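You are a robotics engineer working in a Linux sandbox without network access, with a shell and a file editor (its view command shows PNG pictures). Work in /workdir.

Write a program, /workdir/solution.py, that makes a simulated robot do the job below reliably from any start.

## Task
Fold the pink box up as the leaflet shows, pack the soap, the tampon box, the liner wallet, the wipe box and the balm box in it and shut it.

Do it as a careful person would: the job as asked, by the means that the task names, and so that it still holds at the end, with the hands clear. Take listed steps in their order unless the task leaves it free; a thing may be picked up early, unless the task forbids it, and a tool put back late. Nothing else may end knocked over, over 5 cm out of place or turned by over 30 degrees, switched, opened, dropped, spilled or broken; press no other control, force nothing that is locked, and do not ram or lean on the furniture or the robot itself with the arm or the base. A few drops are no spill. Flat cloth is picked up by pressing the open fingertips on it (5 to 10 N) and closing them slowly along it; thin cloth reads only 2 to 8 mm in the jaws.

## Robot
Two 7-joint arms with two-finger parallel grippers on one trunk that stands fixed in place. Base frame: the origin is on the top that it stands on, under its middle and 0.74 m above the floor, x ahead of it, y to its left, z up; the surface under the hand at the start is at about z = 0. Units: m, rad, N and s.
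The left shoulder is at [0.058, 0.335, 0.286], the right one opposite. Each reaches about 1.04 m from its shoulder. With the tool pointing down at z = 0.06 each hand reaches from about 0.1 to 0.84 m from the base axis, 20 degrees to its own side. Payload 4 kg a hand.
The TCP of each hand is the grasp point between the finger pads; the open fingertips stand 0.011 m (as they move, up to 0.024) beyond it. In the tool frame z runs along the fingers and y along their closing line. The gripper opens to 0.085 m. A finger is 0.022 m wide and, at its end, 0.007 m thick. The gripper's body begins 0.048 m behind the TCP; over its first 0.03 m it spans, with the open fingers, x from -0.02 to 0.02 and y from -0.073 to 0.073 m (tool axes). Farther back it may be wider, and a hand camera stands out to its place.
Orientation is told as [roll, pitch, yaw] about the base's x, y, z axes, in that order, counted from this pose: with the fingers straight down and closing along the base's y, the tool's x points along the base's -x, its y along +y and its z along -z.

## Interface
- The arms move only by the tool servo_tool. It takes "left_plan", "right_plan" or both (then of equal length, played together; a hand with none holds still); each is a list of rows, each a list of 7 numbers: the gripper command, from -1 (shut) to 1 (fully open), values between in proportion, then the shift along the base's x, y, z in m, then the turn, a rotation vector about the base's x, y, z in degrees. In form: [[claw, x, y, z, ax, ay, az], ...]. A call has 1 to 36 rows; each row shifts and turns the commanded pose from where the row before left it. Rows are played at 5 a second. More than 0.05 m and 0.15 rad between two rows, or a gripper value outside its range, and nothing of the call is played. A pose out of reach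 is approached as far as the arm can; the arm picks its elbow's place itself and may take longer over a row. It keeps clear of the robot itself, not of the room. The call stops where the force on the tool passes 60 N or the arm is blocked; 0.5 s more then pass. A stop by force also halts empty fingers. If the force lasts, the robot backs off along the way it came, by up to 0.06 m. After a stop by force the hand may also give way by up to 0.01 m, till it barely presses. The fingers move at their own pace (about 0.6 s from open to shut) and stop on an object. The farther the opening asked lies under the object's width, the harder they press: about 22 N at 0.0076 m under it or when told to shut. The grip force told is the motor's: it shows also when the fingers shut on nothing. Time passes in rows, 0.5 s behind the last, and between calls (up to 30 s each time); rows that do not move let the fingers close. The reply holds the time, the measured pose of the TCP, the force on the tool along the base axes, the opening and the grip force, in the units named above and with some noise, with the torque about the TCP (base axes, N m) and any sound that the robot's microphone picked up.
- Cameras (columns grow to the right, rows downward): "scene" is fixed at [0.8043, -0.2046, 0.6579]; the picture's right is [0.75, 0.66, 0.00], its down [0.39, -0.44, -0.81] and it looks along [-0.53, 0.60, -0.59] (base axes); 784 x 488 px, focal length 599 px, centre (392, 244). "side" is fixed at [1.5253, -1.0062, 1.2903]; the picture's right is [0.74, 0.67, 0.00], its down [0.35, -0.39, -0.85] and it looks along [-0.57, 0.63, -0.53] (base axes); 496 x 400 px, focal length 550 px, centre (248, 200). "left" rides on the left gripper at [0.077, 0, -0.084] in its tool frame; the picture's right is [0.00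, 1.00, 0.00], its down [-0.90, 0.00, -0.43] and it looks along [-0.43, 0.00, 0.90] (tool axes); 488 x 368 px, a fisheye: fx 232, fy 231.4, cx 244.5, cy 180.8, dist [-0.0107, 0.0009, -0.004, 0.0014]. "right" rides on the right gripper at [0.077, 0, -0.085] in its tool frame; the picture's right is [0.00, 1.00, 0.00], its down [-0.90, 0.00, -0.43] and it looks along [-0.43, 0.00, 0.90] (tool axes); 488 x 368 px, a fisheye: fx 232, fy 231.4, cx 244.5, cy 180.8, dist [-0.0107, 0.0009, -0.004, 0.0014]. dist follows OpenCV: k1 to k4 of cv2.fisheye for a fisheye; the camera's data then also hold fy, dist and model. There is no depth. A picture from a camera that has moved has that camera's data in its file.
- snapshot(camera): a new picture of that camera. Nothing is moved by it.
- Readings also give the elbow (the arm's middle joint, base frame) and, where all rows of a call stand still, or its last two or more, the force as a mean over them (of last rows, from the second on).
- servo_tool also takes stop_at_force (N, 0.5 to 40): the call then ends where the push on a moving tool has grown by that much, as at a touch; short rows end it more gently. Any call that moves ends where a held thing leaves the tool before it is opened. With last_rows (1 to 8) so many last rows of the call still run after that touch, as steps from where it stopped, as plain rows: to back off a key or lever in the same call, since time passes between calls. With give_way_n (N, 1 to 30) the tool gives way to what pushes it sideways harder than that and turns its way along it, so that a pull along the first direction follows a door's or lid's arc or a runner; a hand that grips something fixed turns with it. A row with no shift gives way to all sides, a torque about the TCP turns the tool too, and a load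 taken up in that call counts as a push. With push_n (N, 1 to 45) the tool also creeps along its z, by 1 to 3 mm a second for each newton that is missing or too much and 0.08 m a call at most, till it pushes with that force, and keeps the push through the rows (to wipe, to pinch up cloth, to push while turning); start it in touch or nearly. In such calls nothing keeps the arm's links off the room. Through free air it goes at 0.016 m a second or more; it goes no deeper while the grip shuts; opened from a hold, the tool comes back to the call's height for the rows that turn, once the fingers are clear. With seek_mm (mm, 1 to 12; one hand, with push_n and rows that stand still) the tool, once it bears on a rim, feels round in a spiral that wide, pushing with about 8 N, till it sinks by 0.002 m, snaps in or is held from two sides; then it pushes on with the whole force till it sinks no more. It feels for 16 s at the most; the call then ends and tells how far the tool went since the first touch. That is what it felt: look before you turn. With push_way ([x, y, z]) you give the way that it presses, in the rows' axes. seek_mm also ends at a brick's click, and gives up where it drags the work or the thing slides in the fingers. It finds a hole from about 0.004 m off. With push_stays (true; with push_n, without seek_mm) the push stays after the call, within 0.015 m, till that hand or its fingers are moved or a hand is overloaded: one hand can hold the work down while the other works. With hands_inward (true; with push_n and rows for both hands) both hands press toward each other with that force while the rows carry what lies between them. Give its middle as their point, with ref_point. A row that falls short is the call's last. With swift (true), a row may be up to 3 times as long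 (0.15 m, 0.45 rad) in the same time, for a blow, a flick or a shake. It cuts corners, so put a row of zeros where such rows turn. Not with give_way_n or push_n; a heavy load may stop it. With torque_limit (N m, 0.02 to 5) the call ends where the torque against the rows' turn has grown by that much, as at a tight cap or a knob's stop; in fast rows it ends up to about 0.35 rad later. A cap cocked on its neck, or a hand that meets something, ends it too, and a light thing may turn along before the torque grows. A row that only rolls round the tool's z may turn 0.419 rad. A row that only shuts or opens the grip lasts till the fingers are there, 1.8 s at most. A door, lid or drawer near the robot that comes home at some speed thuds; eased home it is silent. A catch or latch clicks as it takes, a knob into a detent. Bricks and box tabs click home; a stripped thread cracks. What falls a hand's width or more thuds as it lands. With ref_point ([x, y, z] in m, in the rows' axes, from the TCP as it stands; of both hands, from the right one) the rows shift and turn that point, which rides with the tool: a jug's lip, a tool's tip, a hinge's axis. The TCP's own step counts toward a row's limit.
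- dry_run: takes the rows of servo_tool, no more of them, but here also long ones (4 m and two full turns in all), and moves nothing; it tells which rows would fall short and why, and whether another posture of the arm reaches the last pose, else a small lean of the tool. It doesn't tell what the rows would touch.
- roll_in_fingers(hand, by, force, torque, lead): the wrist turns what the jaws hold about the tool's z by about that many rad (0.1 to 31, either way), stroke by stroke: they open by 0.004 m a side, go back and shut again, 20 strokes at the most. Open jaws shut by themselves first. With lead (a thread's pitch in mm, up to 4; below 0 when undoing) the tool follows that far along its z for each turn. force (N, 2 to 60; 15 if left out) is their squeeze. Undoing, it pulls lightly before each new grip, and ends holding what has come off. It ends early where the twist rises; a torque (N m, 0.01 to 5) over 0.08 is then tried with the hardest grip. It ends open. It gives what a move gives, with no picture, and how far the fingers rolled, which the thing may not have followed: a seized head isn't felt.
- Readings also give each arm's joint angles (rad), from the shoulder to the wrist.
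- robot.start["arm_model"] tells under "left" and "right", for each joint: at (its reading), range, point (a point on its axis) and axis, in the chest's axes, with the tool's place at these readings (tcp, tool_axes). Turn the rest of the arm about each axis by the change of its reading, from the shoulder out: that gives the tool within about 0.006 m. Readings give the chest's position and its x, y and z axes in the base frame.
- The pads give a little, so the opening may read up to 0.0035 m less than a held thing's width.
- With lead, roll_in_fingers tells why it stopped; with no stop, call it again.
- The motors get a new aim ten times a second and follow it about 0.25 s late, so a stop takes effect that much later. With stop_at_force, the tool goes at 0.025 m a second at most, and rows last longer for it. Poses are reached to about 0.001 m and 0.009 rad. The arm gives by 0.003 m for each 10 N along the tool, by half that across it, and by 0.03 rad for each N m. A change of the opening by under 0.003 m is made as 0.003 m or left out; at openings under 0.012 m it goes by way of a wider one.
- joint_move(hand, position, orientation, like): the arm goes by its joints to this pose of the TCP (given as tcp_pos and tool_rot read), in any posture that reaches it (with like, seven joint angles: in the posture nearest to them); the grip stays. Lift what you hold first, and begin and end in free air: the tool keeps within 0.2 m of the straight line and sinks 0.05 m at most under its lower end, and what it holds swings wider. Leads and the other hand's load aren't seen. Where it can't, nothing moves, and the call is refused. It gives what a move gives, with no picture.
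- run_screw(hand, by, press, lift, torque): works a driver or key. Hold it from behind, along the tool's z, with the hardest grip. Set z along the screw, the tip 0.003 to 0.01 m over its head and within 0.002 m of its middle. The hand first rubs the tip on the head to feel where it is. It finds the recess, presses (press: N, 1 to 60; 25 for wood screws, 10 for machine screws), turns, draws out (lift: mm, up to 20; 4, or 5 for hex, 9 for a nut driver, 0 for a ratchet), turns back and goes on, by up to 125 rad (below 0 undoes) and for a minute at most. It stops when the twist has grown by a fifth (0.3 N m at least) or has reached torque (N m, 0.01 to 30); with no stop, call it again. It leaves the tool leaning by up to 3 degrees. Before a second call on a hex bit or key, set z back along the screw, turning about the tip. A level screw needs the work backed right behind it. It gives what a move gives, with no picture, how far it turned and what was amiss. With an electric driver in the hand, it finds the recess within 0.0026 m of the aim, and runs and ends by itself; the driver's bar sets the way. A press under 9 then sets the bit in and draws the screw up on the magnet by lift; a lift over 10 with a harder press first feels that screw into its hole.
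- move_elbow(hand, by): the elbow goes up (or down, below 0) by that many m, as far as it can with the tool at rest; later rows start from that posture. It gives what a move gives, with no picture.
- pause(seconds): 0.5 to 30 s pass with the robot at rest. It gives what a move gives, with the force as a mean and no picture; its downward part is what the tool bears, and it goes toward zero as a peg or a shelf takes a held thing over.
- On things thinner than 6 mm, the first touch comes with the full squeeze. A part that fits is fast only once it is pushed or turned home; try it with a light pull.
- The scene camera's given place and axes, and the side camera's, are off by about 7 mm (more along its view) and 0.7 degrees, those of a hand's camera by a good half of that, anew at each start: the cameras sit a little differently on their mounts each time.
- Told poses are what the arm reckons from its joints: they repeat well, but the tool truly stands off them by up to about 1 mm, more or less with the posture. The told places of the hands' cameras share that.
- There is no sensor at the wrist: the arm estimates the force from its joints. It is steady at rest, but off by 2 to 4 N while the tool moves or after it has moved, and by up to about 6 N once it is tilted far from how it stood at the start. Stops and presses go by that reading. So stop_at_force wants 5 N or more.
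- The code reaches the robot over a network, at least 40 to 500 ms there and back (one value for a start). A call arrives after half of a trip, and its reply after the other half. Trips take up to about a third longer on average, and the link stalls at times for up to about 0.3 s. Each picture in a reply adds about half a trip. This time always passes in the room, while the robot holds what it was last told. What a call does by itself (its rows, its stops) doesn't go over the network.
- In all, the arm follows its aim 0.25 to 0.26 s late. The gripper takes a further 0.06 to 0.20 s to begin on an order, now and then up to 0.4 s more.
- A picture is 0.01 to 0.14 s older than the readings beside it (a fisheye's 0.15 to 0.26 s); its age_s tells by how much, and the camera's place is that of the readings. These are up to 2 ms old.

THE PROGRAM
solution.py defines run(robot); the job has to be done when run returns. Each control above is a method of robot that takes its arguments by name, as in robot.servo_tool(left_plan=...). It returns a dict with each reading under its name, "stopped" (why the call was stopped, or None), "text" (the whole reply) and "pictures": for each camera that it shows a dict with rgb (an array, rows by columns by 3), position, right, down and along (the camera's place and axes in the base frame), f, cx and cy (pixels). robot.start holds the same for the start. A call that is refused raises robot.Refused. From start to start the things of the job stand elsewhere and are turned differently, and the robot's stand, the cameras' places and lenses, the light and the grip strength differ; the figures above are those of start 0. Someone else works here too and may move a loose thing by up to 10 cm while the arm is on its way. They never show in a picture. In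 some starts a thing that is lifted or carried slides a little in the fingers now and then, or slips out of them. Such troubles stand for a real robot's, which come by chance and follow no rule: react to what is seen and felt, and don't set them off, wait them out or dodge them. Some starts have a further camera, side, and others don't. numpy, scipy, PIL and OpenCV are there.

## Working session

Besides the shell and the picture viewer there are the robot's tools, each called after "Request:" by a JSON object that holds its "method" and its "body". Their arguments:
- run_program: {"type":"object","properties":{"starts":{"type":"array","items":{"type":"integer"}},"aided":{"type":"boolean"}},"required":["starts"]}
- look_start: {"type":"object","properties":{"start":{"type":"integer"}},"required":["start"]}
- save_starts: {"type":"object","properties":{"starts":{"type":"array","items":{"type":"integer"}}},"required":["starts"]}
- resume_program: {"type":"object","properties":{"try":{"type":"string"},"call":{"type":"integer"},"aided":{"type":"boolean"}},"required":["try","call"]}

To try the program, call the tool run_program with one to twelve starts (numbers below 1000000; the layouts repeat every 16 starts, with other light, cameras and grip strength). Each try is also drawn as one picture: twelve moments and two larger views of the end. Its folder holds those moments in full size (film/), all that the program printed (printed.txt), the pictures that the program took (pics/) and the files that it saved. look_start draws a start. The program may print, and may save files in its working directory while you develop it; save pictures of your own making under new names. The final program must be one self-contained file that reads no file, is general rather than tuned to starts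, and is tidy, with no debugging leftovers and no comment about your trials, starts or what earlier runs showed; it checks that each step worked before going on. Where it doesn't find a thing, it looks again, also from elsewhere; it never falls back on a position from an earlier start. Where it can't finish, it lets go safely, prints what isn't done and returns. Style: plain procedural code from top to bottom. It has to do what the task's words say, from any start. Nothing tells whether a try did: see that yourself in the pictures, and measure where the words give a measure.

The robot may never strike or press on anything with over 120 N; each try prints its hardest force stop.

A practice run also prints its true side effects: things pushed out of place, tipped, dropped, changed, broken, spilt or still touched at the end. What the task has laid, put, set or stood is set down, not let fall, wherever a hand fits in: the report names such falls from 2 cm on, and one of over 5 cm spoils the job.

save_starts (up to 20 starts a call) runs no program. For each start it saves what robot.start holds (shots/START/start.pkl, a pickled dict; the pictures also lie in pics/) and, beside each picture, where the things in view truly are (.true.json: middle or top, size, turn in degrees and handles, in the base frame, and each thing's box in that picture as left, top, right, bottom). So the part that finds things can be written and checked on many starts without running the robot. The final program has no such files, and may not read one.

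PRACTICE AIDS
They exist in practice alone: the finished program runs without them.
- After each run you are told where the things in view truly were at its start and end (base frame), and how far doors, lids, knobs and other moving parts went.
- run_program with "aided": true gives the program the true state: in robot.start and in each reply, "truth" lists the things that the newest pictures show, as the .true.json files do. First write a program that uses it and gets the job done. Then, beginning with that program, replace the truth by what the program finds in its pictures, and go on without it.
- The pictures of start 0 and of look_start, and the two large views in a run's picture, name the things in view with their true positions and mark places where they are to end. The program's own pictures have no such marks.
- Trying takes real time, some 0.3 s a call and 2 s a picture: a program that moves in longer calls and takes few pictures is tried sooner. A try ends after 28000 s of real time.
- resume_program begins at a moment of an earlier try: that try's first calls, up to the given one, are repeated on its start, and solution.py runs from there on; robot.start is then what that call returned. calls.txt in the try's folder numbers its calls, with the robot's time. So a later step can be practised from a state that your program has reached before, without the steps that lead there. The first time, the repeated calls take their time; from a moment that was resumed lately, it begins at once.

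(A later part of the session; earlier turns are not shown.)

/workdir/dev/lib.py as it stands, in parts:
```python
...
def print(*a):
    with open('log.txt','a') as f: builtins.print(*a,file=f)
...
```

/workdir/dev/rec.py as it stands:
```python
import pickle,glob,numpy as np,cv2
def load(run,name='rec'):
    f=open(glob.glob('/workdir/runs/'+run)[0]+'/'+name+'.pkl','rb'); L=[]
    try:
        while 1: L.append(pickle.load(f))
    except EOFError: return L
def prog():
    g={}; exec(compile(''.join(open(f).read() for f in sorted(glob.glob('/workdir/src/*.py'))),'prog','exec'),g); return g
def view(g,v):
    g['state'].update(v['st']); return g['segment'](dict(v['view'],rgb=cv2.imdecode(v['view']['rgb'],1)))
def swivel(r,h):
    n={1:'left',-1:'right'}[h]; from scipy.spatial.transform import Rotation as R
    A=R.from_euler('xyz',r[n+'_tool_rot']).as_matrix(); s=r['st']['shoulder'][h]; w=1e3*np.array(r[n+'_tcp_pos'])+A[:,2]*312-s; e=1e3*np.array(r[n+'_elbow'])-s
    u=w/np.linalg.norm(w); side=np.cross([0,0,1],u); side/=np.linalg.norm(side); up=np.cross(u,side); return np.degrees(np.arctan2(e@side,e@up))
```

```bash
cd /workdir && cat src/d_carton.py src/e_main.py
```

```text
# -------------------------------------------------------------- the carton

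# How far ahead of the robot the box's middle lies: with the inner wall's edge
# past the table's edge, with the front wall on the table, and with the lid in reach.
X_ROLL, X_PRESS, X_LID = 385, 372, 400
TOE, HEEL = (-75.5, 0), (74, 1.5)  # the floor's front and back edge, as (Y, Z)


def behind_panel(angle, radius):
    """A point on the outer face of a raised panel, as (distance from its crease, height)."""
    return (radius * cos(angle) + 1.5 * sin(angle),
            max(0.3, 1.5 + radius * sin(angle) - 1.5 * cos(angle)))


def lift_panel(hand, finger, length):
    """Queue the raising of a panel that lies flat on the table.

    finger(d, z) is the pose with the fingers' edge at d from the crease. They
    press on the panel's edge and take it up by friction. It springs back, but
    stays high enough for them to get under it and push it upright.
    """
    press = 12
    move(hand, [finger(length + 6, -1), finger(length - press, -1)],
         [here(-hand), here(-hand) + finger(press / 4, 0) - finger(0, 0)], speed=50)
    move(hand, [finger(*((length - press + angle / 25) * toward(angle)))
                for angle in (5.5, 11, 17, 24.5, 33.5, 43, 52, 61)], speed=60)
    move(hand, [finger(length + 5, 0.8 * length), finger(length + 5, 2)], speed=150)
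    move(hand, [finger(length - 7, 2)]
         + [finger((length - 5) * cos(angle), length * sin(angle) - 11)
            for angle in range(25, 86, 10)], speed=70)


def floor_hold(hand, x, y, out):
    """Shut fingers on the box's floor, the wrist leaning forward too if the reach needs it."""
    return first_in_reach(hand, [pose(hand, (x, y, 3), bearing((out, -forward)), out, -forward)
                                 for forward in range(0, 40, 3)])


def side_finger(hand, distance, z):
    return pose(hand, (111.5 + distance, 0, z), edge=-1)


def side_over(hand):
    return [side_finger(hand, *behind_panel(angle, 32)) for angle in (100, 115, 130, 140, 150)]


def side_release(hand):
    path = [side_finger(hand, *behind_panel(*at)) for at in ((120, 36), (90, 38), (62, 44))]
    return path + [path[-1] + 40 * UP]


def side_of(hand):
    """The name of the side that lies toward a hand."""
    return "side", hand if sin(state["box"]["yaw"]) > 0 else -hand


def fold_side(hand):
    """Fold a side up and over, while the other hand holds the floor down."""
    side, length = side_of(hand), 45.3

    def finger(distance, z):
        return side_finger(hand, distance, z)

    for _ in range(4):
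        hold = floor_hold(-hand, 25, 0, 12)
        move(hand, [finger(length + 6, 70), finger(length + 6, 8)], [hold + 70 * UP, hold + 5 * UP])
        if press(-hand, hold, 28):
            lift_panel(hand, finger, length)
            move(hand, side_over(hand), speed=70)
            move(hand, side_release(hand), [here(-hand)] * 3 + [hold + 75 * UP], speed=150)
            play()
        state["box"][side] = 70
        if look(hand, side)[0] > 50:
            return
    raise RuntimeError("a side did not come up")


def drag_box(hand, x, y, yaw):
    """Queue the move of a hand that grips the box, which brings the box to that place."""
    box, grip = state["box"], here(hand)
    turn = wrap(yaw - box["yaw"] - 45) + 45  # a half turn swings the lid round by the left
    for part in np.linspace(0, 1, 2 + int(abs(turn) / 8))[1:]:
        place = turned(grip[:2], part * turn, place_of(box)) + part * ((x, y) - place_of(box))
        move(hand, np.r_[place, grip[2], grip[3] + part * turn, turned(grip[4:6], part * turn), 0],
             speed=110)
    box.update(x=x, y=y, yaw=yaw)


def box_is_at(x):
    box = state["box"]
    return abs(box["x"] - x) < 8 and abs(box["y"]) < 12 and abs(wrap(box["yaw"] - 90)) < 4


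def holds_card(hand, thickness):
    return abs(gap(hand) - thickness) < 1.4 + thickness / 6


def bring_box():
    """Take the carton by its raised side to between the arms, with its lid toward the robot."""
    hand = RIGHT
    side = side_of(hand)
    for _ in range(4):
        box = state["box"]
        angle = np.clip(box[side], 55, 85)
        above, grip = (pose(hand, (111.5 + up * cos(angle), 20, 1.5 + up * sin(angle)), FRONT,
                            90 - angle, opening=40) for up in (75, 15))
        move(hand, above, (380, 470, 150, 90, 0, 0, 0) if hand == RIGHT else rest_pose(RIGHT))
        move(hand, grip, speed=120)
        move(hand, [here(hand, opening=0)] * 3, speed=60)
        if play() and holds_card(hand, 3):
            turn = wrap(90 - box["yaw"], 180)
            drag_box(hand, X_ROLL, 0.6 * box["y"], box["yaw"] + 0.4 * turn)
            drag_box(hand, X_ROLL, 0, box["yaw"] + 0.6 * turn)
            drag_box(hand, X_ROLL, 0, 90)
            play()
        move(hand, [here(hand, opening=30)] * 2, speed=100)
        move(hand, drawn_back(here(hand), 60))
        flat = LEFT if side_of(RIGHT) == side else RIGHT
        look(flat, side)
        if box_is_at(X_ROLL):
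            return flat
        hand = -flat
    raise RuntimeError("the box could not be brought between the arms")


def fold_sides():
    """Steps 1 and 2: both sides up, and held over till their creases have set."""
    look(RIGHT)
    fold_side(RIGHT)
    fold_side(bring_box())
    for _ in range(3):
        move_both(lambda h: [side_finger(h, 43, 85), side_finger(h, 40, 32)])
        move_both(lambda h: [side_finger(h, *behind_panel(a, 33)) for a in (60, 80)] + side_over(h),
                  speed=70)
        if play():
            wait(20)
            move_both(side_release, speed=100)
        state["box"].update({("side", s): 85 for s in HANDS})
        if min(look(LEFT, ("side", LEFT), ("side", RIGHT))) > 76:
            return
    raise RuntimeError("the sides do not stay up")


def ear_path(hand, end):
    """Round an ear's crease and on against the side.

    The fingertips lead and slide toward the crease; otherwise they would draw
    the side inward and jam the ear on the card below it.
    """
    steps = ((30, 48, 5, 0), (11, 48, 7, 0), (-3, 44, 7, 3), (-12, 38, 6, 5), (-20, 29, 5, 7),
             (-25, 18, 3, 8), (-27, 7, 0, 8), (-27, -8, 0, 8), (-26, -22, 0, 6),
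             (-21, -35, 0, 0), (-17.5, -35, 0, 0), (-17.5, -35, 0, 0))
    return [pose(hand, (111.5 + x, end * (70.8 + y), 8.5), out=out, back=end * trail)
            for x, y, out, trail in steps]


def sweep_ears(hand):
    """Sweep the two ears of a side in, and so far on that they stay in."""
    hold = floor_hold(-hand, 50, 0, 15)
    move(hand, ear_path(hand, 1)[0] + 60 * UP, [hold + 70 * UP, hold + 5 * UP])
    if not press(-hand, hold, 28):
        return
    for end in (1, -1):
        path = ear_path(hand, end)
        move(hand, [path[0] + 53 * UP, path[0]], speed=200)
        move(hand, path[1:], speed=70)
        move(hand, [pose(hand, (88, end * 34, 20)), pose(hand, (88, end * 30, 60))], speed=200)
    upright = [(140, 60), (140, 33)] + [(121, 33)] * 4 + [(140, 40), (140, 75)]
    move(hand, [pose(hand, (x, 0, z)) for x, z in upright],
         [here(-hand)] * 7 + [hold + 75 * UP], speed=200)
    play()


def fold_ears():
    """Step 3: the four ears in."""
    for hand in HANDS:
        ears = ("front ear", hand), ("back ear", hand)
        for _ in range(3):
            sweep_ears(hand)
            state["box"].update(dict.fromkeys(ears, 89))
            if min(look(hand, ("side", hand), *ears)) > 65:
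                break
        else:
            raise RuntimeError("the ears do not stay in")


def on_inner_wall(front, curl, radius):
    """(Y, Z) of a point on the inner wall, which is curled by `curl` from the front wall."""
    point = (45 * toward(front) + 7 * toward(front + min(0.8 * curl, 95))
             + radius * toward(front + curl) + 1.5 * toward(front + curl - 90))
    return np.array([-74 - point[0], 1.5 + point[1]])


def roll_front(raised):
    """Raise the front wall, roll it over the ears and pin the inner wall's edge on the floor.

    A wall that already stands half up is still curled, and is pushed near its top crease.
    """
    def finger(point, edge=1, back=0):
        return pose(RIGHT, (50, *point), FRONT, back=back, edge=-edge)

    y, z = (-179, 8) if raised < 35 else (-135, 44)
    hold = floor_hold(LEFT, 65, 35, 15)
    move(RIGHT, [finger((y, 110)), finger((y, z))], [hold + 80 * UP, hold + 5 * UP])
    if not press(LEFT, hold, 32):
        return False
    if raised < 35:
        move(RIGHT, [finger((y, -12)), finger((-161.5, -12))], speed=50)
        for front, curl, under in ((2, 3, 8), (4, 6, 8), (9, 12, 7), (16, 18, 6), (26, 20, 5),
                                   (38, 20, 4), (50, 20, 3), (62, 20, 3)):
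            move(RIGHT, finger(on_inner_wall(front, curl, 43.5) + (under, -12)), speed=60 + front)
        move(RIGHT, [finger(on_inner_wall(*at)) for at in ((76, 22, 31), (89, 28, 32))], speed=100)
        steps = [(89, 45, 32, 1, 5), (89, 60, 32, 1, 10), (89, 75, 32, 1, 15)]
    else:
        move(RIGHT, finger((-76, z)), speed=80)
        steps = [(90, 75, 0, 1, 0), (90, 82, 16, 1, 8)]
    for front, curl, radius, edge, back in steps + [
            (85, 90, 32, 1, 20), (85, 104, 32, 1, 26), (85, 118, 32, 1, 32), (87, 130, 34, 1, 32),
            (90, 150, 21, -1, 30), (90, 160, 28, -1, 25)]:
        move(RIGHT, finger(on_inner_wall(front, curl, radius), edge, back), speed=40)
    move(RIGHT, [finger((-52, 12), -1, 17), finger((-47, 6), -1, 9), finger((-46, -2), -1, 2)],
         speed=40)
    return play()


def wall_jaws(hand, outer, opening, z=7):
    """Jaws across the front wall, with the outer pad at that Y."""
    return pose(hand, (58, outer + opening / 2, z), out=8, opening=opening)


def pinch_front(hand, leave=None):
    """Squeeze the inner wall against the front wall; the other hand leaves in between."""
    move(hand, [here(hand, z=max(65, here(hand)[2])), wall_jaws(hand, -90, 64, 65)])
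    move(hand, wall_jaws(hand, -90, 64), speed=120)
    move(hand, [wall_jaws(hand, -77, 50)] + [wall_jaws(hand, -76, 33)] * 2, speed=60)
    if leave is not None:
        move(-hand, leave)
    move(hand, [wall_jaws(hand, -74, 20)] + [wall_jaws(hand, -70.5, 0)] * 4, speed=60)
    return play() and holds_card(hand, 9.5)


def lock_front(leave):
    """Squeeze the rolled wall shut and press on its top, which drives the tabs into their slots."""
    shut = pinch_front(LEFT, leave)
    if not shut and gap(LEFT) > 12:
        shut = pinch_front(RIGHT)
        move(RIGHT, [here(RIGHT, opening=36)] * 3 + [here(RIGHT, z=70, opening=36)])
    if shut:
        drag_box(LEFT, X_PRESS, 0, 90)
    move(LEFT, [here(LEFT, opening=36)] * 3, speed=60)
    rise(75)
    if shut:
        move_both(lambda h: [pose(h, (60, -71, z), out=12) for z in (75, 53)])
        move_both(lambda h: pose(h, (60, -71, 40), out=12), speed=40)
    return play() and shut


def fold_front():
    """Steps 4 and 5: the front wall up, rolled over and locked.

    It is locked if it stays up and both tabs have clicked, or if it stays up
    when squeezed and pressed once more.
    """
    folded = dict.fromkeys(["front wall", "wall top", "inner wall"], 90)
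    state["heard"], angle = "", 0
    for _ in range(5):
        away = [pose(RIGHT, (50, -28, 12), FRONT), pose(RIGHT, (60, -20, 70), FRONT, out=8)]
        stood = angle > 78
        shut = lock_front(None) if stood else roll_front(angle) and lock_front(away)
        state["box"].update(folded)
        angle = look(LEFT, *folded)[0]
        if shut and angle > 78 and (stood or state["heard"].count("click") > 1):
            state["box"].update({**folded, ("side", LEFT): 90, ("side", RIGHT): 90})
            return
    raise RuntimeError("the front wall did not lock")


def pitched(hand, point, pitch, out=0, opening=0):
    """Jaws across Y: the hand leans outward, and is then pitched toward the lid."""
    heading, lean = heading_and_lean(rotation(-pitch, 0, 0) @ tool_axes(0, out, 0))
    return pose(hand, point, heading, *lean, opening=opening)


def tray_grip(tilt, opening=0, above=0):
    """The left hand on the front wall of the tray, tipped onto its toe (or heel, below 0)."""
    point = turned((-70.5, 12 + above), tilt, TOE if tilt > 0 else HEEL)
    return pitched(LEFT, (30, *point), -tilt, 10, opening)


def flap_grip(tilt, angle, radius=190, opening=0):
    """The right hand on the straight flap, with the back wall at that angle to the tray."""
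    point = turned(HEEL, tilt, TOE) + radius * toward(tilt + angle)
    return pitched(RIGHT, (35, *point), np.clip(90 - tilt - angle, -12, 18), 0, opening)


def fold_back():
    """Step 6 and the flap of step 7. It ends with the right hand holding the lid down.

    The tray is tipped back to start the crease, and forward to offer the flap
    to the right hand. That raises the back wall, and lays the lid down again
    with the flap upright.
    """
    for _ in range(3):
        waiting = pose(RIGHT, (200, 0, 250), opening=80)
        move(LEFT, tray_grip(0, 30, 58), waiting)
        move(LEFT, [tray_grip(0, 30)] + [tray_grip(0)] * 4, speed=120)
        if play() and holds_card(LEFT, 9.5):
            drag_box(LEFT, X_LID, 0, 90)
            move(LEFT, [tray_grip(tilt) - 2 * UP for tilt in range(-8, -49, -8)])
            move(LEFT, [tray_grip(tilt) for tilt in (*range(-40, 1, 8), *np.arange(7.5, 46, 7.5))])
            over = flap_grip(45, 15, 250, 80)
            beside = pose(RIGHT, (110, 80, 340), opening=80)
            move(RIGHT, [beside, over])
            move(RIGHT, [flap_grip(45, 15, opening=80)] + [flap_grip(45, 15)] * 3)
            if play() and holds_card(RIGHT, 3):
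                break
            move(RIGHT, [here(RIGHT, opening=80), over, beside, waiting])
            move(LEFT, [tray_grip(tilt) for tilt in range(40, -1, -8)])
        move(LEFT, [here(LEFT, opening=30)] * 3)
        state["box"]["back wall"] = 13
        look(LEFT, "back wall", y=30)
    else:
        raise RuntimeError("the lid could not be taken by its flap")
    path = np.linspace((45, 15), (0, 93), 10)[1:]
    move(LEFT, [tray_grip(tilt) for tilt, _ in path], [flap_grip(*at, 191) for at in path])
    move(RIGHT, [flap_grip(0, angle, 191) for angle in (100, 108)])
    move(RIGHT, [pose(RIGHT, (35, 74 + 184 * cos(angle), 7.5 + 184 * sin(angle)))
                 for angle in range(90, -1, -10)])
    move(RIGHT, here(RIGHT) - 9 * UP, speed=40)
    move(LEFT, [tray_grip(tilt) for tilt in (-8, -16, -22)] + [tray_grip(-22, 50)] * 3
         + [tray_grip(-22, 50, 60)], speed=150)
    if not (play() and holds_card(RIGHT, 3)):
        raise RuntimeError("the lid slipped from the fingers")
    state["box"].update({"floor": 17, "back wall": 0, "flap": 90})


def past_other_hand(hand):
    return pose(hand, (95, 120, 140), opening=40)


def look_at_wing(hand):
    """Look at the lid while the other hand holds it down; gives the wing's angle."""
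    wing = "wing", hand
    state["box"].setdefault(wing, 0)
    for z in (150, 190):
        move(hand, [here(hand, z=max(75, here(hand)[2])), past_other_hand(hand),
                    pose(hand, (25, 65, z), opening=OPEN)])
        if locate(picture(hand), ("floor", "flap", wing)):
            return state["box"][wing]
    raise RuntimeError("the lid is not to be seen where it is held")


def fold_wing(hand):
    """Fold a wing right over onto the lid, from where it springs back to just past upright."""
    length = 36.8

    def finger(distance, z):
        return pose(hand, (107.1 + distance, 215, z + 1.2), back=-12, edge=-1)

    look_at_wing(hand)
    for _ in range(4):
        move(hand, [past_other_hand(hand), finger(length + 6, 75), finger(length + 6, 8)])
        lift_panel(hand, finger, length)
        move(hand, [finger(*behind_panel(angle, 25)) for angle in (100, 115, 130, 145, 160)]
             + [finger(-25, 1)] * 8, speed=70)
        move(hand, [finger(*behind_panel(130, 28)), finger(*behind_panel(95, 30)), finger(8, 32)],
             speed=150)
        play()
        state["box"]["wing", hand] = 95
        if look_at_wing(hand) > 80:
            return
    raise RuntimeError("a wing of the lid did not come up")


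def fold_wings():
    """The rest of step 7: each hand folds its wing while the other holds the lid down."""
    fold_wing(LEFT)
    hold = pose(LEFT, (55, 205, 3), out=6)
    move(LEFT, [past_other_hand(LEFT), hold + 75 * UP, hold + 7 * UP])
    if not press(LEFT, hold, 28):
        raise RuntimeError("the lid could not be held down")
    move(RIGHT, [here(RIGHT, z=8)] + [here(RIGHT, z=8, opening=40)] * 2)
    state["box"]["flap"] = 52
    fold_wing(RIGHT)
    move(LEFT, hold + 75 * UP, speed=80)


def on_lid(rise_angle, radius, off):
    """(Y, Z) of a point `off` the outer face of the lid, which stands open by rise_angle."""
    return np.array([74, 46.5]) + turned((-radius, 1.5 + off), -rise_angle)


def lid_finger(point, back=0):
    return pose(RIGHT, (0, *point), FRONT, back=back, edge=1)


def lid_press(angle, radius, off=0):
    back = min(36, 0.8 * (90 - angle))
    return lid_finger(on_lid(angle, radius, off + 22 * max(0, sin(back - angle))), back)


def behind_lid(*angles):
    """The right fingers under the lid's far end, as it swings up about the floor's back edge."""
    return [lid_finger((74 + 184 * cos(angle), 184 * sin(angle) - 26 + angle / 8))
            for angle in angles]


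def front_finger(y, z, forward=8):
    return pose(LEFT, (0, y, z), FRONT, back=-forward, edge=-1)


def centre_box():
    """Draw the box by its front wall to where that wall stands on the table."""
    def jaws(z, opening):
        return pitched(LEFT, (55, -70.5, z), 0, 10, opening)

    move(LEFT, [jaws(130, 28), jaws(60, 28)])
    move(LEFT, [jaws(14, 28)] + [jaws(14, 0)] * 4, speed=120)
    if play() and holds_card(LEFT, 9.5):
        drag_box(LEFT, X_PRESS, 0, 90)
    move(LEFT, [here(LEFT)] * 2 + [here(LEFT, opening=28)] * 3 + [here(LEFT, z=70, opening=28)])


def lid_path(rise_angle):
    """The right hand's way of pushing the lid up and over.

    The back wall has to be upright before the lid comes down, or the wings
    land on the ears. So a lid whose crease is already bent is pushed at its foot.
    """
    if rise_angle < 36:
        return [lid_press(38, 124)] * 2
    if state["box"]["lid"] > 30:
        points = [turned(on_lid(40, 18, -1), -angle, HEEL) for angle in (55, 35, 18, 0)]
        points.append(on_lid(39, 60, -1))
        return [lid_finger(point, 28) for point in points] + [lid_press(36, 110, -1)]
    if rise_angle > 140:
        path = [lid_finger((284, 2)), lid_finger((264, 4))] + behind_lid(*range(20, 91, 10))
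    else:
        path = behind_lid(*np.linspace(min(160 - rise_angle, 70), 90, 6))
    return path + [lid_press(angle, 124, -1) for angle in (80, 70, 60, 50, 38)]


def swing_lid(rise_angle):
    """The left hand presses on the front wall, while the right one brings the lid over."""
    path = lid_path(rise_angle)
    hold, before = (pose(LEFT, (15, *point), FRONT, 6, -28, edge=1)
                    for point in ((-81, 45), (-100, 60)))
    move(LEFT, [pose(LEFT, (150, -100, 90), -40), before],
         [here(RIGHT, z=240), path[0] + (240 - path[0][2]) * UP, path[0]])
    if rise_angle >= 36:
        move(LEFT, hold + 8 * UP)
        if not press(LEFT, hold - 3 * UP, 20):
            move(LEFT, [hold + 8 * UP, before], path[0] + 110 * UP)
            return False
    move(RIGHT, path[1:] + path[-1:], speed=150)
    move(LEFT, [here(LEFT, z=max(here(LEFT)[2], hold[2] + 4)), before, front_finger(-108, 64)])
    return play()


def tuck_lid():
    """Bring the lid down, while the left hand bends its flap in and guides it behind the wall."""
    move(RIGHT, [lid_press(28, 118, -1), lid_press(26, 90, -1)] + [lid_press(20, 90, -1)] * 2,
         front_finger(-104, 72))
    move(LEFT, [front_finger(-90, 72), front_finger(-74, 64)], speed=50)
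    for y, z, angle in ((-47, 60, 20), (-47, 57, 10), (-57, 58, 7), (-80, 62, 3)):
        move(LEFT, [front_finger(y, z, 14)] * 2, lid_press(angle, 90, -1), speed=40)
    move(LEFT, front_finger(-130, 70, 14))


def press_lid():
    move(RIGHT, [lid_press(2, 112, -1)] + [lid_press(-2, 112, -1)] * 3, speed=60)
    play()


def leave_lid():
    """Take the hands away so that a lid which has not caught opens gently."""
    move(RIGHT, [lid_press(45, 90, 5), lid_press(90, 90, 30)] + behind_lid(45),
         [front_finger(-130, 70, 14), pose(LEFT, (90, -130, 80), -40)])


def things_show(views):
    """Whether any of the packed things is to be seen in the box."""
    shut = faces_of({**state["box"], "back wall": 90, "lid": 90, "flap": 90})
    return sum(np.count_nonzero(view["masks"][name] * draw(view, shut)[0])
               for view in views for name in SIZE) > 400


def lid_rise():
    """By what angle the lid stands open, as the two hands see it from the sides."""
    lid_up = (14, 2, 52), (35, 2, 52), (50, 15, 52), (52, 52, 52), (65, 65, 52), (76, 76, 52)
    lid_down = (82, 82, 60), (86, 86, 85), (89, 91, 90)
    for attempt in range(3):
        move_both(lambda h: [pose(h, (200, min(110, to_box(here(h)[:2])[1]), 130), -45),
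                             pose(h, (205, 20, 115 + 30 * attempt), out=25, opening=OPEN)])
        views = [picture(hand) for hand in HANDS]
        for _ in range(3):
            guesses = [{"x": state["box"]["x"] + by, "back wall": back, "lid": lid, "flap": flap}
                       for back, lid, flap in (lid_up if things_show(views) else lid_down)
                       for by in range(-45, 91, 15)]
            state["box"] = fit(views, best_of(views, state["box"], guesses),
                               {**PLACE, "back wall": 5, "lid": 5})
        if state["box"]["match"] > 0.85:
            return 180 - state["box"]["back wall"] - state["box"]["lid"]
    raise RuntimeError("the box is not to be seen in the shape that it should have")


def shut_lid():
    """Step 8: the lid shut, with its wings and flap inside the walls."""
    for _ in range(9):
        angle = lid_rise()
        if angle < 4:
            return
        if angle < 14:
            move(RIGHT, [lid_press(20, 90, 40), lid_press(angle + 2, 90)])
            press_lid()
            move(RIGHT, here(RIGHT, z=130), speed=120)
        elif angle > 64 and not box_is_at(X_PRESS):
            centre_box()
        elif swing_lid(angle):
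            tuck_lid()
            press_lid()
            leave_lid()
    raise RuntimeError("the lid does not stay shut")


# ----------------------------------------------------------------- the job

STEPS = [("finding the box and the things", find_everything),
         ("clearing the work area", clear_work_area),
         ("folding the sides", fold_sides),
         ("folding the ears", fold_ears),
         ("folding the front wall", fold_front),
         ("folding the back wall and the flap", fold_back),
         ("folding the wings", fold_wings),
         ("packing the things", pack_things),
         ("shutting the lid", shut_lid)]


def wake_up(robot):
    start = robot.start
    state.clear()
    state.update(robot=robot, reply=start, heard="", queue=[], aim={}, pose={}, shoulder={})
    for hand in HANDS:
        shoulder = np.array(start["arm_model"][NAME[hand]]["point"][1])
        state["shoulder"][hand] = 1000 * (shoulder + start["chest position"])
        adopt_measured(hand, min(OPEN, gap(hand)))


def let_go():
    """Open the fingers where they are, and take the hands back and up."""
    play()
    move_both(lambda h: [here(h, opening=min(OPEN, gap(h) + 20 * (gap(h) > 1)))] * 3)
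    move_both(lambda h: drawn_back(here(h), 50 * (here(h)[2] < 60)), speed=100)
    rise(160)
    play()


def run(robot):
    wake_up(robot)
    for number, (_, step) in enumerate(STEPS):
        try:
            step()
        except (RuntimeError, robot.Refused) as trouble:
            let_go()
            print("Stopped: %s." % trouble)
            print("Not done: %s." % ", ".join(title for title, _ in STEPS[number:]))
            return
    let_go()
    print("The box is folded, packed and shut.")
```

```bash
cd /workdir && cut -c1-210 runs/041_start314/log.txt | head -40; ls runs/041_start314
```

```text
== 0 find_everything call 0 t 0 cpu 1
  elbow r +35
  find_everything soap: (300 -107 157) h22 m0.95 err(-1 -2 0) z11
  find_everything tamp: (396 -191 125) h26 m0.93 err(0 -4 -0) z13
  find_everything line: (186 -211 124) h18 m0.94 err(-1 -2 -0) z9
  find_everything wipe: (152 365 73) h20 m0.92 err(0 2 -0) z10
  find_everything balm: (304 393 138) h22 m0.90 err(1 1 -1) z11
  blank m0.98  box(0 -0 y0.2) grip 0.1
== 1 clear_work_area call 10 t 19 cpu 8
  approach line: (188 -211 123) h18 m0.97 err(1 -2 -1) z9
[13|38] pick_up R(-349 110 9|1 2 0|w66)
[14|40] pick_up R(-349 111 10|1 2 1|w49)
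[15|41] pick_up R(-349 111 42|1 2 0|w49)
[16|50] carry R(-470 -55 42|-1 -1 0|w49)
[17|51] carry R(-474 -60 43|0 -1 -1|w49)
[18|52] put_down R(-473 -60 9|0 0 0|w49)
  approach tamp: (395 -187 126) h26 m0.95 err(-1 0 1) z13
[21|59] pick_up R(-336 -97 12|0 0 0|w72)
[22|61] pick_up R(-337 -97 13|0 1 0|w55)
[23|62] pick_up R(-337 -98 47|-1 0 -1|w55)
[24|64] carry R(-401 -109 47|0 2 0|w55)
[25|66] put_down R(-401 -108 14|0 3 -1|w55)
  approach soap: (300 -105 157) h22 m0.96 err(-1 0 -0) z11
[28|73] pick_up R(-250 -7 7|0 2 0|w58)
[29|74] pick_up R(-250 -7 9|0 2 0|w42)
[30|76] pick_up R(-251 -7 42|1 1 -2|w42)
[31|78] carry R(-396 -14 42|1 3 -1|w42)
[32|80] put_down R(-395 -14 9|0 3 0|w42)
  clear_work_area soap: (315 -254 90) h22 m0.94 err(0 -3 -0) z11
  clear_work_area tamp: (411 -254 90) h26 m0.94 err(1 -3 0) z13
  clear_work_area wipe: (153 370 73) h20 m0.93 err(1 7 0) z10
  clear_work_area balm: (305 399 135) h22 m0.86 err(2 7 -4) z11
== 2 fold_sides call 34 t 83 cpu 10
  see True m0.99 (279 143 93.1)  box(1 0 y0.2)
[37|94] press L(24 2 5|-2 2 24|w0) R(-174 0 8|-1 1 0|w0)
[38|96] press L(24 2 5|-1 2 31|w0) R(-174 0 8|-1 1 0|w0)
[39|103] fold_side LS=66
  see True m0.99 (279 143 93.0) LS~65 box(1 0 y0.3)
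[42|113] bring_box R(-118 20 15|2 -1 1|w3)
[43|116] bring_box R(-118 20 16|1 1 2|w3)
calls.txt
film
film.png
log.txt
pics
printed.txt
rec.pkl
solution.py
stage0.pkl
stage1.pkl
stage2.pkl
views.pkl
```

```bash
cd /workdir && cut -c1-260 runs/041_start314/log.txt | sed -n 40,62p; cat > dev/jt.py <<'E'
import sys; sys.path.insert(0,'/workdir/dev')
from rec import *
L=load(sys.argv[1]); h=int(sys.argv[2]); a,b=int(sys.argv[3]),int(sys.argv[4]); n={1:'left',-1:'right'}[h]
for i,r in enumerate(L):
    if a<=i<=b and n+'_tcp_pos' in r:
        print(i,r.get('who',''),'t%.0f'%r['time_s'],np.round(1e3*np.array(r[n+'_tcp_pos'])).astype(int),np.round(np.degrees(r[n+'_tool_rot'])).astype(int),np.round(np.degrees(r[n+'_joint angles'])).astype(int),'sw%.0f'%swivel(r,h), 'H%.0f'%r['st']['pose'][h][3] if 'pose' in r['st'] else '')
E
python3 dev/jt.py 041_start314 1 0 55 | uniq -f2
```

```text
[43|116] bring_box R(-118 20 16|1 1 2|w3)
  REACH left hand out of rea row 18 (row 18: joint 1, 7 at its end (1 is at the shoulder); short by 0.014 m and 0.0 rad)
  elbow l +1
  see True m0.98 (384 1 90.4) LS~64 box(0 0 y0.1)
[47|126] press L(174 0 8|0 0 -1|w0) R(-24 0 4|-3 6 17|w0)
[48|127] press L(174 0 8|0 0 -1|w0) R(-24 0 4|-4 8 26|w0)
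  REACH left hand out of rea row 27 (row 27: joint 1, 7 at its end (1 is at the shoulder); short by 0.007 m and 0.0 rad)
[49|134] fold_side L(105 0 28|4 1 2|w0) R(-24 0 4|-9 8 28|w0) RS=125
  REACH left hand out of rea row 6 (row 6: joint 1, 7 at its end (1 is at the shoulder); short by 0.024 m and 0.0 rad)
[50|136] look box(-27 2 y-3.1) RS=64
  elbow l +0
  see True m0.96 (382 -27 87.2) RS~63 box(1 0 y0.0)
  REACH left hand out of rea row 11 (row 11: joint 1, 7 at its end (1 is at the shoulder); short by 0.01 m and 0.0 rad)
[53|142] fold_sides L(113 -1 32|5 0 0|w0) R(-104 0 27|-3 3 1|w0) LS=129 RS=110
  REACH left hand out of rea row 4 (row 4: joint 1, 7 at its end (1 is at the shoulder); short by 0.026 m and 0.0 rad)
[54|144] look box(-13 0 y-1.5) LS=68 RS=64
  elbow l +0
  see True m0.96 (381 -40 85.5) RS~63 LS~60 box(0 0 y0.2)
  REACH left hand out of rea row 10 (row 10: joint 1, 7 at its end (1 is at the shoulder); short by 0.009 m and 0.0 rad)
[57|149] fold_sides L(120 -1 34|4 -1 0|w0) R(-111 0 31|-3 1 -1|w0) LS=109 RS=102
  REACH left hand out of rea row 4 (row 4: joint 1, 7 at its end (1 is at the shoulder); short by 0.038 m and 0.0 rad)
[58|151] look box(-58 -16 y-1.5) LS=70 RS=64
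  elbow l +1Traceback (most recent call last):
  File "/workdir/dev/jt.py", line 6, in <module>
    print(i,r.get('who',''),'t%.0f'%r['time_s'],np.round(1e3*np.array(r[n+'_tcp_pos'])).astype(int),np.round(np.degrees(r[n+'_tool_rot'])).astype(int),np.round(np.degrees(r[n+'_joint angles'])).astype(int),'sw%.0f'%swivel(r,h), 'H%.0f'%r['st']['pose'][h][3] if 'pose' in r['st'] else '')
                                                                                                                                                                                                                       ~~~~~~^^^^^
  File "/workdir/dev/rec.py", line 13, in swivel
    A=R.from_euler('xyz',r[n+'_tool_rot']).as_matrix(); s=r['st']['shoulder'][h]; w=1e3*np.array(r[n+'_tcp_pos'])+A[:,2]*312-s; e=1e3*np.array(r[n+'_elbow'])-s
                                                          ~~~~~~~~~~~~~~~~~~~^^^
TypeError: 'NoneType' object is not subscriptable
```

```bash
cd /workdir && cat > dev/jt.py <<'E'
import sys; sys.path.insert(0,'/workdir/dev')
from rec import *
L=load(sys.argv[1]); h=int(sys.argv[2]); a,b=int(sys.argv[3]),int(sys.argv[4]); n={1:'left',-1:'right'}[h]
last=None
for i,r in enumerate(L):
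    if a<=i<=b and n+'_tcp_pos' in r and r['st'].get('shoulder'):
        j=np.round(np.degrees(r[n+'_joint angles'])).astype(int)
        if last is not None and abs(j-last).max()<8: continue
        last=j
        print(i,'t%.0f'%r['time_s'],np.round(1e3*np.array(r[n+'_tcp_pos'])).astype(int),np.round(np.degrees(r[n+'_tool_rot'])).astype(int),j,'sw%.0f'%swivel(r,h))
E
python3 dev/jt.py 041_start314 1 0 55; echo; python3 dev/jt.py 039_start218 1 0 55; cat dev/build.py | head -70
```

```text
1 t8 [340 520 261] [  0   0 -90] [102  -9 135 109   7  65 -60] sw7
4 t12 [341 480 261] [  0   0 180] [ 92  -7 118 112   7  64  23] sw7
7 t17 [340 369 201] [ 0  0 90] [101 -17  98 125  21  55  75] sw20
35 t90 [350 404 160] [  0   0 -90] [135 -12 149 126   9  43 -81] sw6
37 t94 [278 172  28] [   0  -13 -114] [ 175  -36  152  142   23    8 -107] sw17
39 t103 [279 173 101] [   0  -13 -114] [ 154  -27  125  138   19   26 -109] sw23
40 t106 [350 404 174] [  0   0 -90] [114 -15 123 125  17  48 -92] sw14
42 t113 [380 470 175] [  0   0 -90] [113 -22 128 117  22  51 -87] sw19
44 t121 [385  37 178] [  0   0 -90] [ 176  -48  103  101   49   73 -175] sw52
47 t126 [383 175  32] [  0   0 -89] [ 165  -48  126  125   64   42 -175] sw38
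49 t134 [383 106  52] [  0   0 -89] [ 175  -48  125  117   56   47 -176] sw38
50 t136 [385  48 142] [  0  -1 -89] [ 175  -47  108  106   50   65 -176] sw48
53 t142 [389  86  56] [  0   0 -93] [ 176  -52  119  114   59   53 -175] sw44
54 t144 [387  46 129] [ -1  -1 -93] [ 175  -52  106  106   54   67 -175] sw52

1 t3 [340 520 261] [  0   0 -90] [-12   7  25 108  -3  65 -52] sw-4
4 t8 [340 480 261] [  0   0 180] [-14   4  15 111  -1  64  30] sw-1
7 t13 [339 370 201] [ 0  0 90] [ -7   5   1 123   0  52  98] sw0
36 t82 [350 403 161] [  0   0 -90] [  6  12  24 126  -7  44 -68] sw-5
38 t86 [278 174  28] [   0  -14 -114] [ 10  33 -12 140 -42  10 -46] sw8
40 t95 [279 174 101] [   0  -13 -114] [ 22  18   3 137 -30  30 -59] sw-1
41 t98 [350 404 175] [  0   0 -90] [  8  10  26 124  -6  47 -68] sw-5
43 t105 [380 470 174] [  0   0 -90] [ -2  16  28 116 -10  49 -55] sw-8
45 t114 [386  -9 176] [  0   0 -90] [  54   29   12   94   -7   58 -130] sw-6
47 t119 [388 172  32] [  0   0 -90] [  32   35    9  122  -13   24 -103] sw-4
49 t128 [388 143 104] [  0   0 -90] [  41   27   15  116  -11   39 -108] sw-6
50 t131 [388 -12 176] [  0   0 -90] [  56   30   16   93  -10   59 -127] sw-8
52 t137 [387  97  47] [  0   0 -90] [  45   36   13  115  -14   31 -112] sw-7
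54 t162 [387 -12 176] [  0   0 -90] [  57   30   17   93  -10   59 -127] sw-8
#!/usr/bin/env python3
# build.py [dbg] [end=N] [from=TRY:STAGE] [extra.py]
import sys,glob,pickle
s=''.join(open(f).read() for f in sorted(glob.glob('/workdir/src/*.py')))
o=dict(a.split('=') for a in sys.argv[1:] if '=' in a)
if len(sys.argv)>1: s+=open('/workdir/dev/dbg.py').read()
if 'end' in o: s+='_END=%s\n'%o['end']
if 'from' in o:
    t,k=o['from'].split(':'); import re,os; RES={}
    for d in sum([glob.glob('/workdir/runs/'+u+'*/') for u in t.split(',')],[]):
        if os.path.exists(d+'stage%s.pkl'%k):
            b=open(d+'stage%s.pkl'%k,'rb').read(); st=pickle.loads(b); T=float(re.search(r'^== %s .* t (\d+)'%k,open(d+'log.txt').read(),re.M).group(1)); RES[(T,float(st[1]['aim'][1][0][0]))]=b; print(d[14:],'call',st[0],end='; ')
    s+='_FROM=%s\n_RES=%r\n'%(k,RES)
for a in sys.argv[1:]:
    if a.endswith('.py'): s+=open(a).read()
compile(s,'s','exec'); open('/workdir/solution.py','w').write(s)
```

```bash
cd /workdir && python3 - <<'E'
import sys,glob,pickle; sys.path.insert(0,'dev')
from rec import *
np.set_printoptions(linewidth=200)
for d in sorted(glob.glob('runs/03[79]*')+glob.glob('runs/041*')):
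    L=load(d[5:]); r=L[0]
    o=d[5:]
    for n in('left','right'):
        J=np.degrees([x[n+'_joint angles'] for x in L if n+'_joint angles' in x])
        o+='  %s %s j2min %.0f |j1|max %.0f'%(np.round(1e3*np.array(r[n+'_tcp_pos'])).astype(int),np.round(J[0,:3]).astype(int),J[:,1].min(),abs(J[:,0]).max())
    print(o)
E
python3 dev/jt.py 041_start309 -1 0 90; grep -n "REACH\|elbow" runs/041_start309/log.txt | cut -c1-200 | head
```

```text
037_start10  [522 382 282] [34 34 70] j2min 4 |j1|max 98  [376 -14 308] [42 19 -3] j2min 5 |j1|max 126
037_start100  [480 538 289] [-2 25 37] j2min 4 |j1|max 90  [372  58 299] [51 27  1] j2min 3 |j1|max 97
037_start101  [450 492 324] [10 18 46] j2min 4 |j1|max 97  [376  17 302] [50 23  3] j2min 4 |j1|max 101
037_start102  [430 591 341] [-15  21  31] j2min 4 |j1|max 87  [374  44 329] [52 25  4] j2min 4 |j1|max 98
037_start103  [441 610 246] [-25  25  18] j2min 5 |j1|max 76  [374  44 292] [51 25  1] j2min 4 |j1|max 97
037_start105  [454 600 301] [-16  25  29] j2min 4 |j1|max 81  [370  70 337] [52 27  0] j2min 4 |j1|max 97
037_start107  [443 608 252] [-23  25  19] j2min 5 |j1|max 68  [374  38 317] [52 24  4] j2min 4 |j1|max 98
037_start108  [422 623 258] [-33  24   9] j2min 5 |j1|max 80  [375  15 248] [47 24 -1] j2min 5 |j1|max 96
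037_start110  [527 580 243] [-9 35 35] j2min 4 |j1|max 88  [372  56 330] [52 26  1] j2min 3 |j1|max 97
037_start111  [414 628 288] [-32  22  12] j2min 5 |j1|max 38  [374  36 266] [45 26 -6] j2min 26 |j1|max 83
037_start3  [430 618 291] [-27  23  16] j2min 5 |j1|max 63  [373  39 265] [50 26  0] j2min 3 |j1|max 97
037_start97  [407 622 315] [-31  20  14] j2min 5 |j1|max 69  [373  48 266] [50 27  0] j2min 5 |j1|max 97
039_start111  [414 628 288] [-32  22  12] j2min 5 |j1|max 66  [374  36 266] [45 26 -6] j2min 5 |j1|max 93
039_start208  [423 622 256] [-25  24  21] j2min 3 |j1|max 80  [376  15 309] [48 22  0] j2min 5 |j1|max 96
039_start209  [364 511 328] [-2  6 33] j2min 4 |j1|max 87  [372  58 342] [52 26  2] j2min 5 |j1|max 98
039_start210  [468 553 283] [-6 24 34] j2min 4 |j1|max 94  [371  63 242] [52 29  1] j2min 3 |j1|max 98
039_start211  [474 616 291] [-19  28  27] j2min 4 |j1|max 70  [375  32 298] [51 24  4] j2min 4 |j1|max 98
039_start212  [408 546 324] [-7 15 33] j2min 4 |j1|max 82  [374  37 286] [49 25  0] j2min 4 |j1|max 96
039_start213  [433 469 244] [ 9 18 40] j2min 4 |j1|max 97  [373  48 253] [50 27  0] j2min 5 |j1|max 100
039_start214  [448 604 249] [-18  26  26] j2min 5 |j1|max 78  [376   5 271] [46 23  0] j2min 4 |j1|max 96
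039_start216  [435 511 291] [ 1 17 37] j2min 4 |j1|max 95  [377   7 316] [48 21  2] j2min 5 |j1|max 97
039_start218  [461 480 282] [ 5 19 35] j2min 4 |j1|max 80  [376  -5 251] [44 23 -3] j2min 4 |j1|max 136
039_start221  [432 479 280] [14 17 47] j2min 4 |j1|max 97  [376  10 329] [49 21  3] j2min 4 |j1|max 97
039_start222  [448 557 320] [-9 21 31] j2min 4 |j1|max 80  [376  15 266] [46 24 -2] j2min 3 |j1|max 101
041_start304  [483 543 316] [ 1 26 45] j2min 4 |j1|max 94  [374  37 316] [52 24  4] j2min 4 |j1|max 98
041_start307  [430 617 300] [-22  23  24] j2min 4 |j1|max 68  [376  10 260] [47 23 -1] j2min 5 |j1|max 96
041_start309  [440 460 298] [ 6 15 33] j2min 5 |j1|max 70  [375  27 326] [48 23  0] j2min 11 |j1|max 96
041_start314  [430 333 328] [122 -43  75] j2min -61 |j1|max 176  [452 -81 272] [38 23  9] j2min 9 |j1|max 99
041_start316  [208 782 248] [-56  26  25] j2min 5 |j1|max 61  [376  18 287] [47 23 -1] j2min 3 |j1|max 96
041_start319  [444 460 291] [ 5 15 32] j2min 4 |j1|max 15  [376   2 305] [46 21 -1] j2min 5 |j1|max 96
1 t3 [330 131 261] [  0   0 -90] [69 33 17 70 -9 78 37] sw10
4 t7 [290 150 201] [  0   0 180] [ 85  38  38  79 -24  71 -46] sw24
7 t10 [330 -50 261] [ 0  0 90] [  96   24   70  101  -23   72 -109] sw29
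8 t13 [330 -50 261] [ 0  0 90] [  63   14   22  100   -6   67 -129] sw6
11 t26 [ 228 -137  104] [   0    0 -156] [ 47  15  -1 137   1  28 -26] sw-1
13 t28 [ 229 -134   27] [   0    1 -156] [ 49  30   0 142   2   7 -28] sw-1
15 t31 [ 228 -134   65] [   0    1 -156] [ 49  23  -1 140   2  17 -27] sw-1
16 t34 [ 366 -325   64] [ 0  0 90] [ 21  27  27 132 -28  26 -62] sw12
18 t41 [431 -32 108] [   0    0 -121] [34 36 -7 97  6 47 15] sw-5
20 t44 [428 -29  28] [   0    0 -122] [ 35  44  -6 100   7  37  14] sw-5
23 t51 [ 410 -250   67] [ 0  0 90] [ 36  32  32 123 -30  33 -72] sw16
25 t57 [271 -20 100] [   0    0 -164] [ 61  27   7 117  -6  37 -34] sw3
27 t60 [272 -19  21] [   0    0 -165] [ 59  37   5 120  -8  23 -33] sw2
30 t66 [ 316 -250   59] [ 0  0 90] [ 40  26  30 139 -36  22 -69] sw13
31 t68 [ 316 -250   27] [ 0  0 90] [ 31  32  18 140 -45  13 -61] sw9
32 t71 [ 320 -110  232] [ 0  0 89] [  78   11   45  112   -8   60 -120] sw10
34 t77 [324 290 175] [  0  -3 103] [  76   57   32   42  -29   84 -132] sw26
36 t81 [239 126  32] [ 0  0 63] [  92   49   38   98  -39   47 -153] sw27
38 t89 [252 152 104] [ 0  0 63] [  92   45   42   89  -33   59 -159] sw29
39 t92 [324 288 176] [  0  -3 103] [  76   57   31   42  -28   84 -132] sw26
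41 t97 [243 177  37] [-27   0 153] [ 76  41   5 116 -24  -3 -76] sw3
42 t101 [ 364 -129   37] [ -26    0 -180] [-18  46 -42 131  28   6 -39] sw-30
43 t106 [ 385 -260  174] [ 0  0 90] [ -12   16  -28  118   10   48 -113] sw-9
45 t110 [385 -29  28] [  0 -12  90] [  21   42  -22  114   14   20 -140] sw-15
47 t118 [386 -30 102] [  0 -12  90] [  15   33  -29  111   12   32 -139] sw-17
48 t121 [ 386 -260  174] [ 0  0 90] [ -13   17  -30  117   11   49 -114] sw-10
50 t125 [387 -99  47] [ 0  0 90] [  21   37  -20  114   24   32 -148] sw-13
52 t150 [ 386 -261  174] [ 0  0 90] [ -12   16  -29  118   11   48 -113] sw-9
54 t154 [386 -56  28] [  0 -15  90] [  14   41  -24  119   11   15 -131] sw-16
57 t168 [386 -56 102] [  0 -15  90] [   8   32  -32  116   10   28 -132] sw-18
58 t171 [ 386 -261  174] [ 0  0 90] [ -13   17  -30  117   11   49 -114] sw-10
60 t174 [ 268 -145   92] [ 0 -5 90] [  15   21  -27  136   14   23 -144] sw-11
62 t183 [460 -84  32] [ 8  0 90] [  21   47  -12   93    6   48 -125] sw-10
63 t189 [ 387 -141   99] [ 0  0 90] [  23   27  -10  116    7   37 -127] sw-5
64 t191 [386   9 176] [ 0  0 90] [  39   30  -11   93    6   58 -141] sw-7
66 t195 [576 -50  32] [   0    0 -180] [ 14  57 -28  74  28  56 -47] sw-24
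68 t205 [417 -50  29] [   0    9 -180] [  77   51   54  113  120  -39 -167] sw39
69 t206 [419 -50  27] [   0    2 -180] [  72   52   54  107  124  -49 -169] sw40
70 t210 [407 -64  94] [  -8    0 -180] [  69   41   56  112  126  -53 -164] sw34
71 t214 [419 -64  93] [ -7  -4 150] [  74   89  114  110   92 -117 -175] sw107
2:  elbow r +24
64:  REACH right hand out of re  row 6 (row 6: joint 6, 7 at its end (1 is at the shoulder); short by 0.004 m and 0.14 rad)
67:  REACH right hand out of re  row 2 (row 2: joint 6, 7 at its end (1 is at the shoulder); short by 0.022 m and 0.105 rad)
68:  elbow r +6
71:  REACH right hand out of re  row 8 (row 8: joint 7 at its end (1 is at the shoulder); short by 0.003 m and 0.122 rad)
73:  REACH right hand out of re  row 2 (row 2: joint 6, 7 at its end (1 is at the shoulder); short by 0.02 m and 0.105 rad)
75:  elbow r +7
79:  REACH right hand out of re  row 8 (row 8: joint 6, 7 at its end (1 is at the shoulder); short by 0.003 m and 0.122 rad)
80:  REACH right hand out of re  row 2 (row 2: joint 6, 7 at its end (1 is at the shoulder); short by 0.023 m and 0.122 rad)
82:  elbow r +0
```

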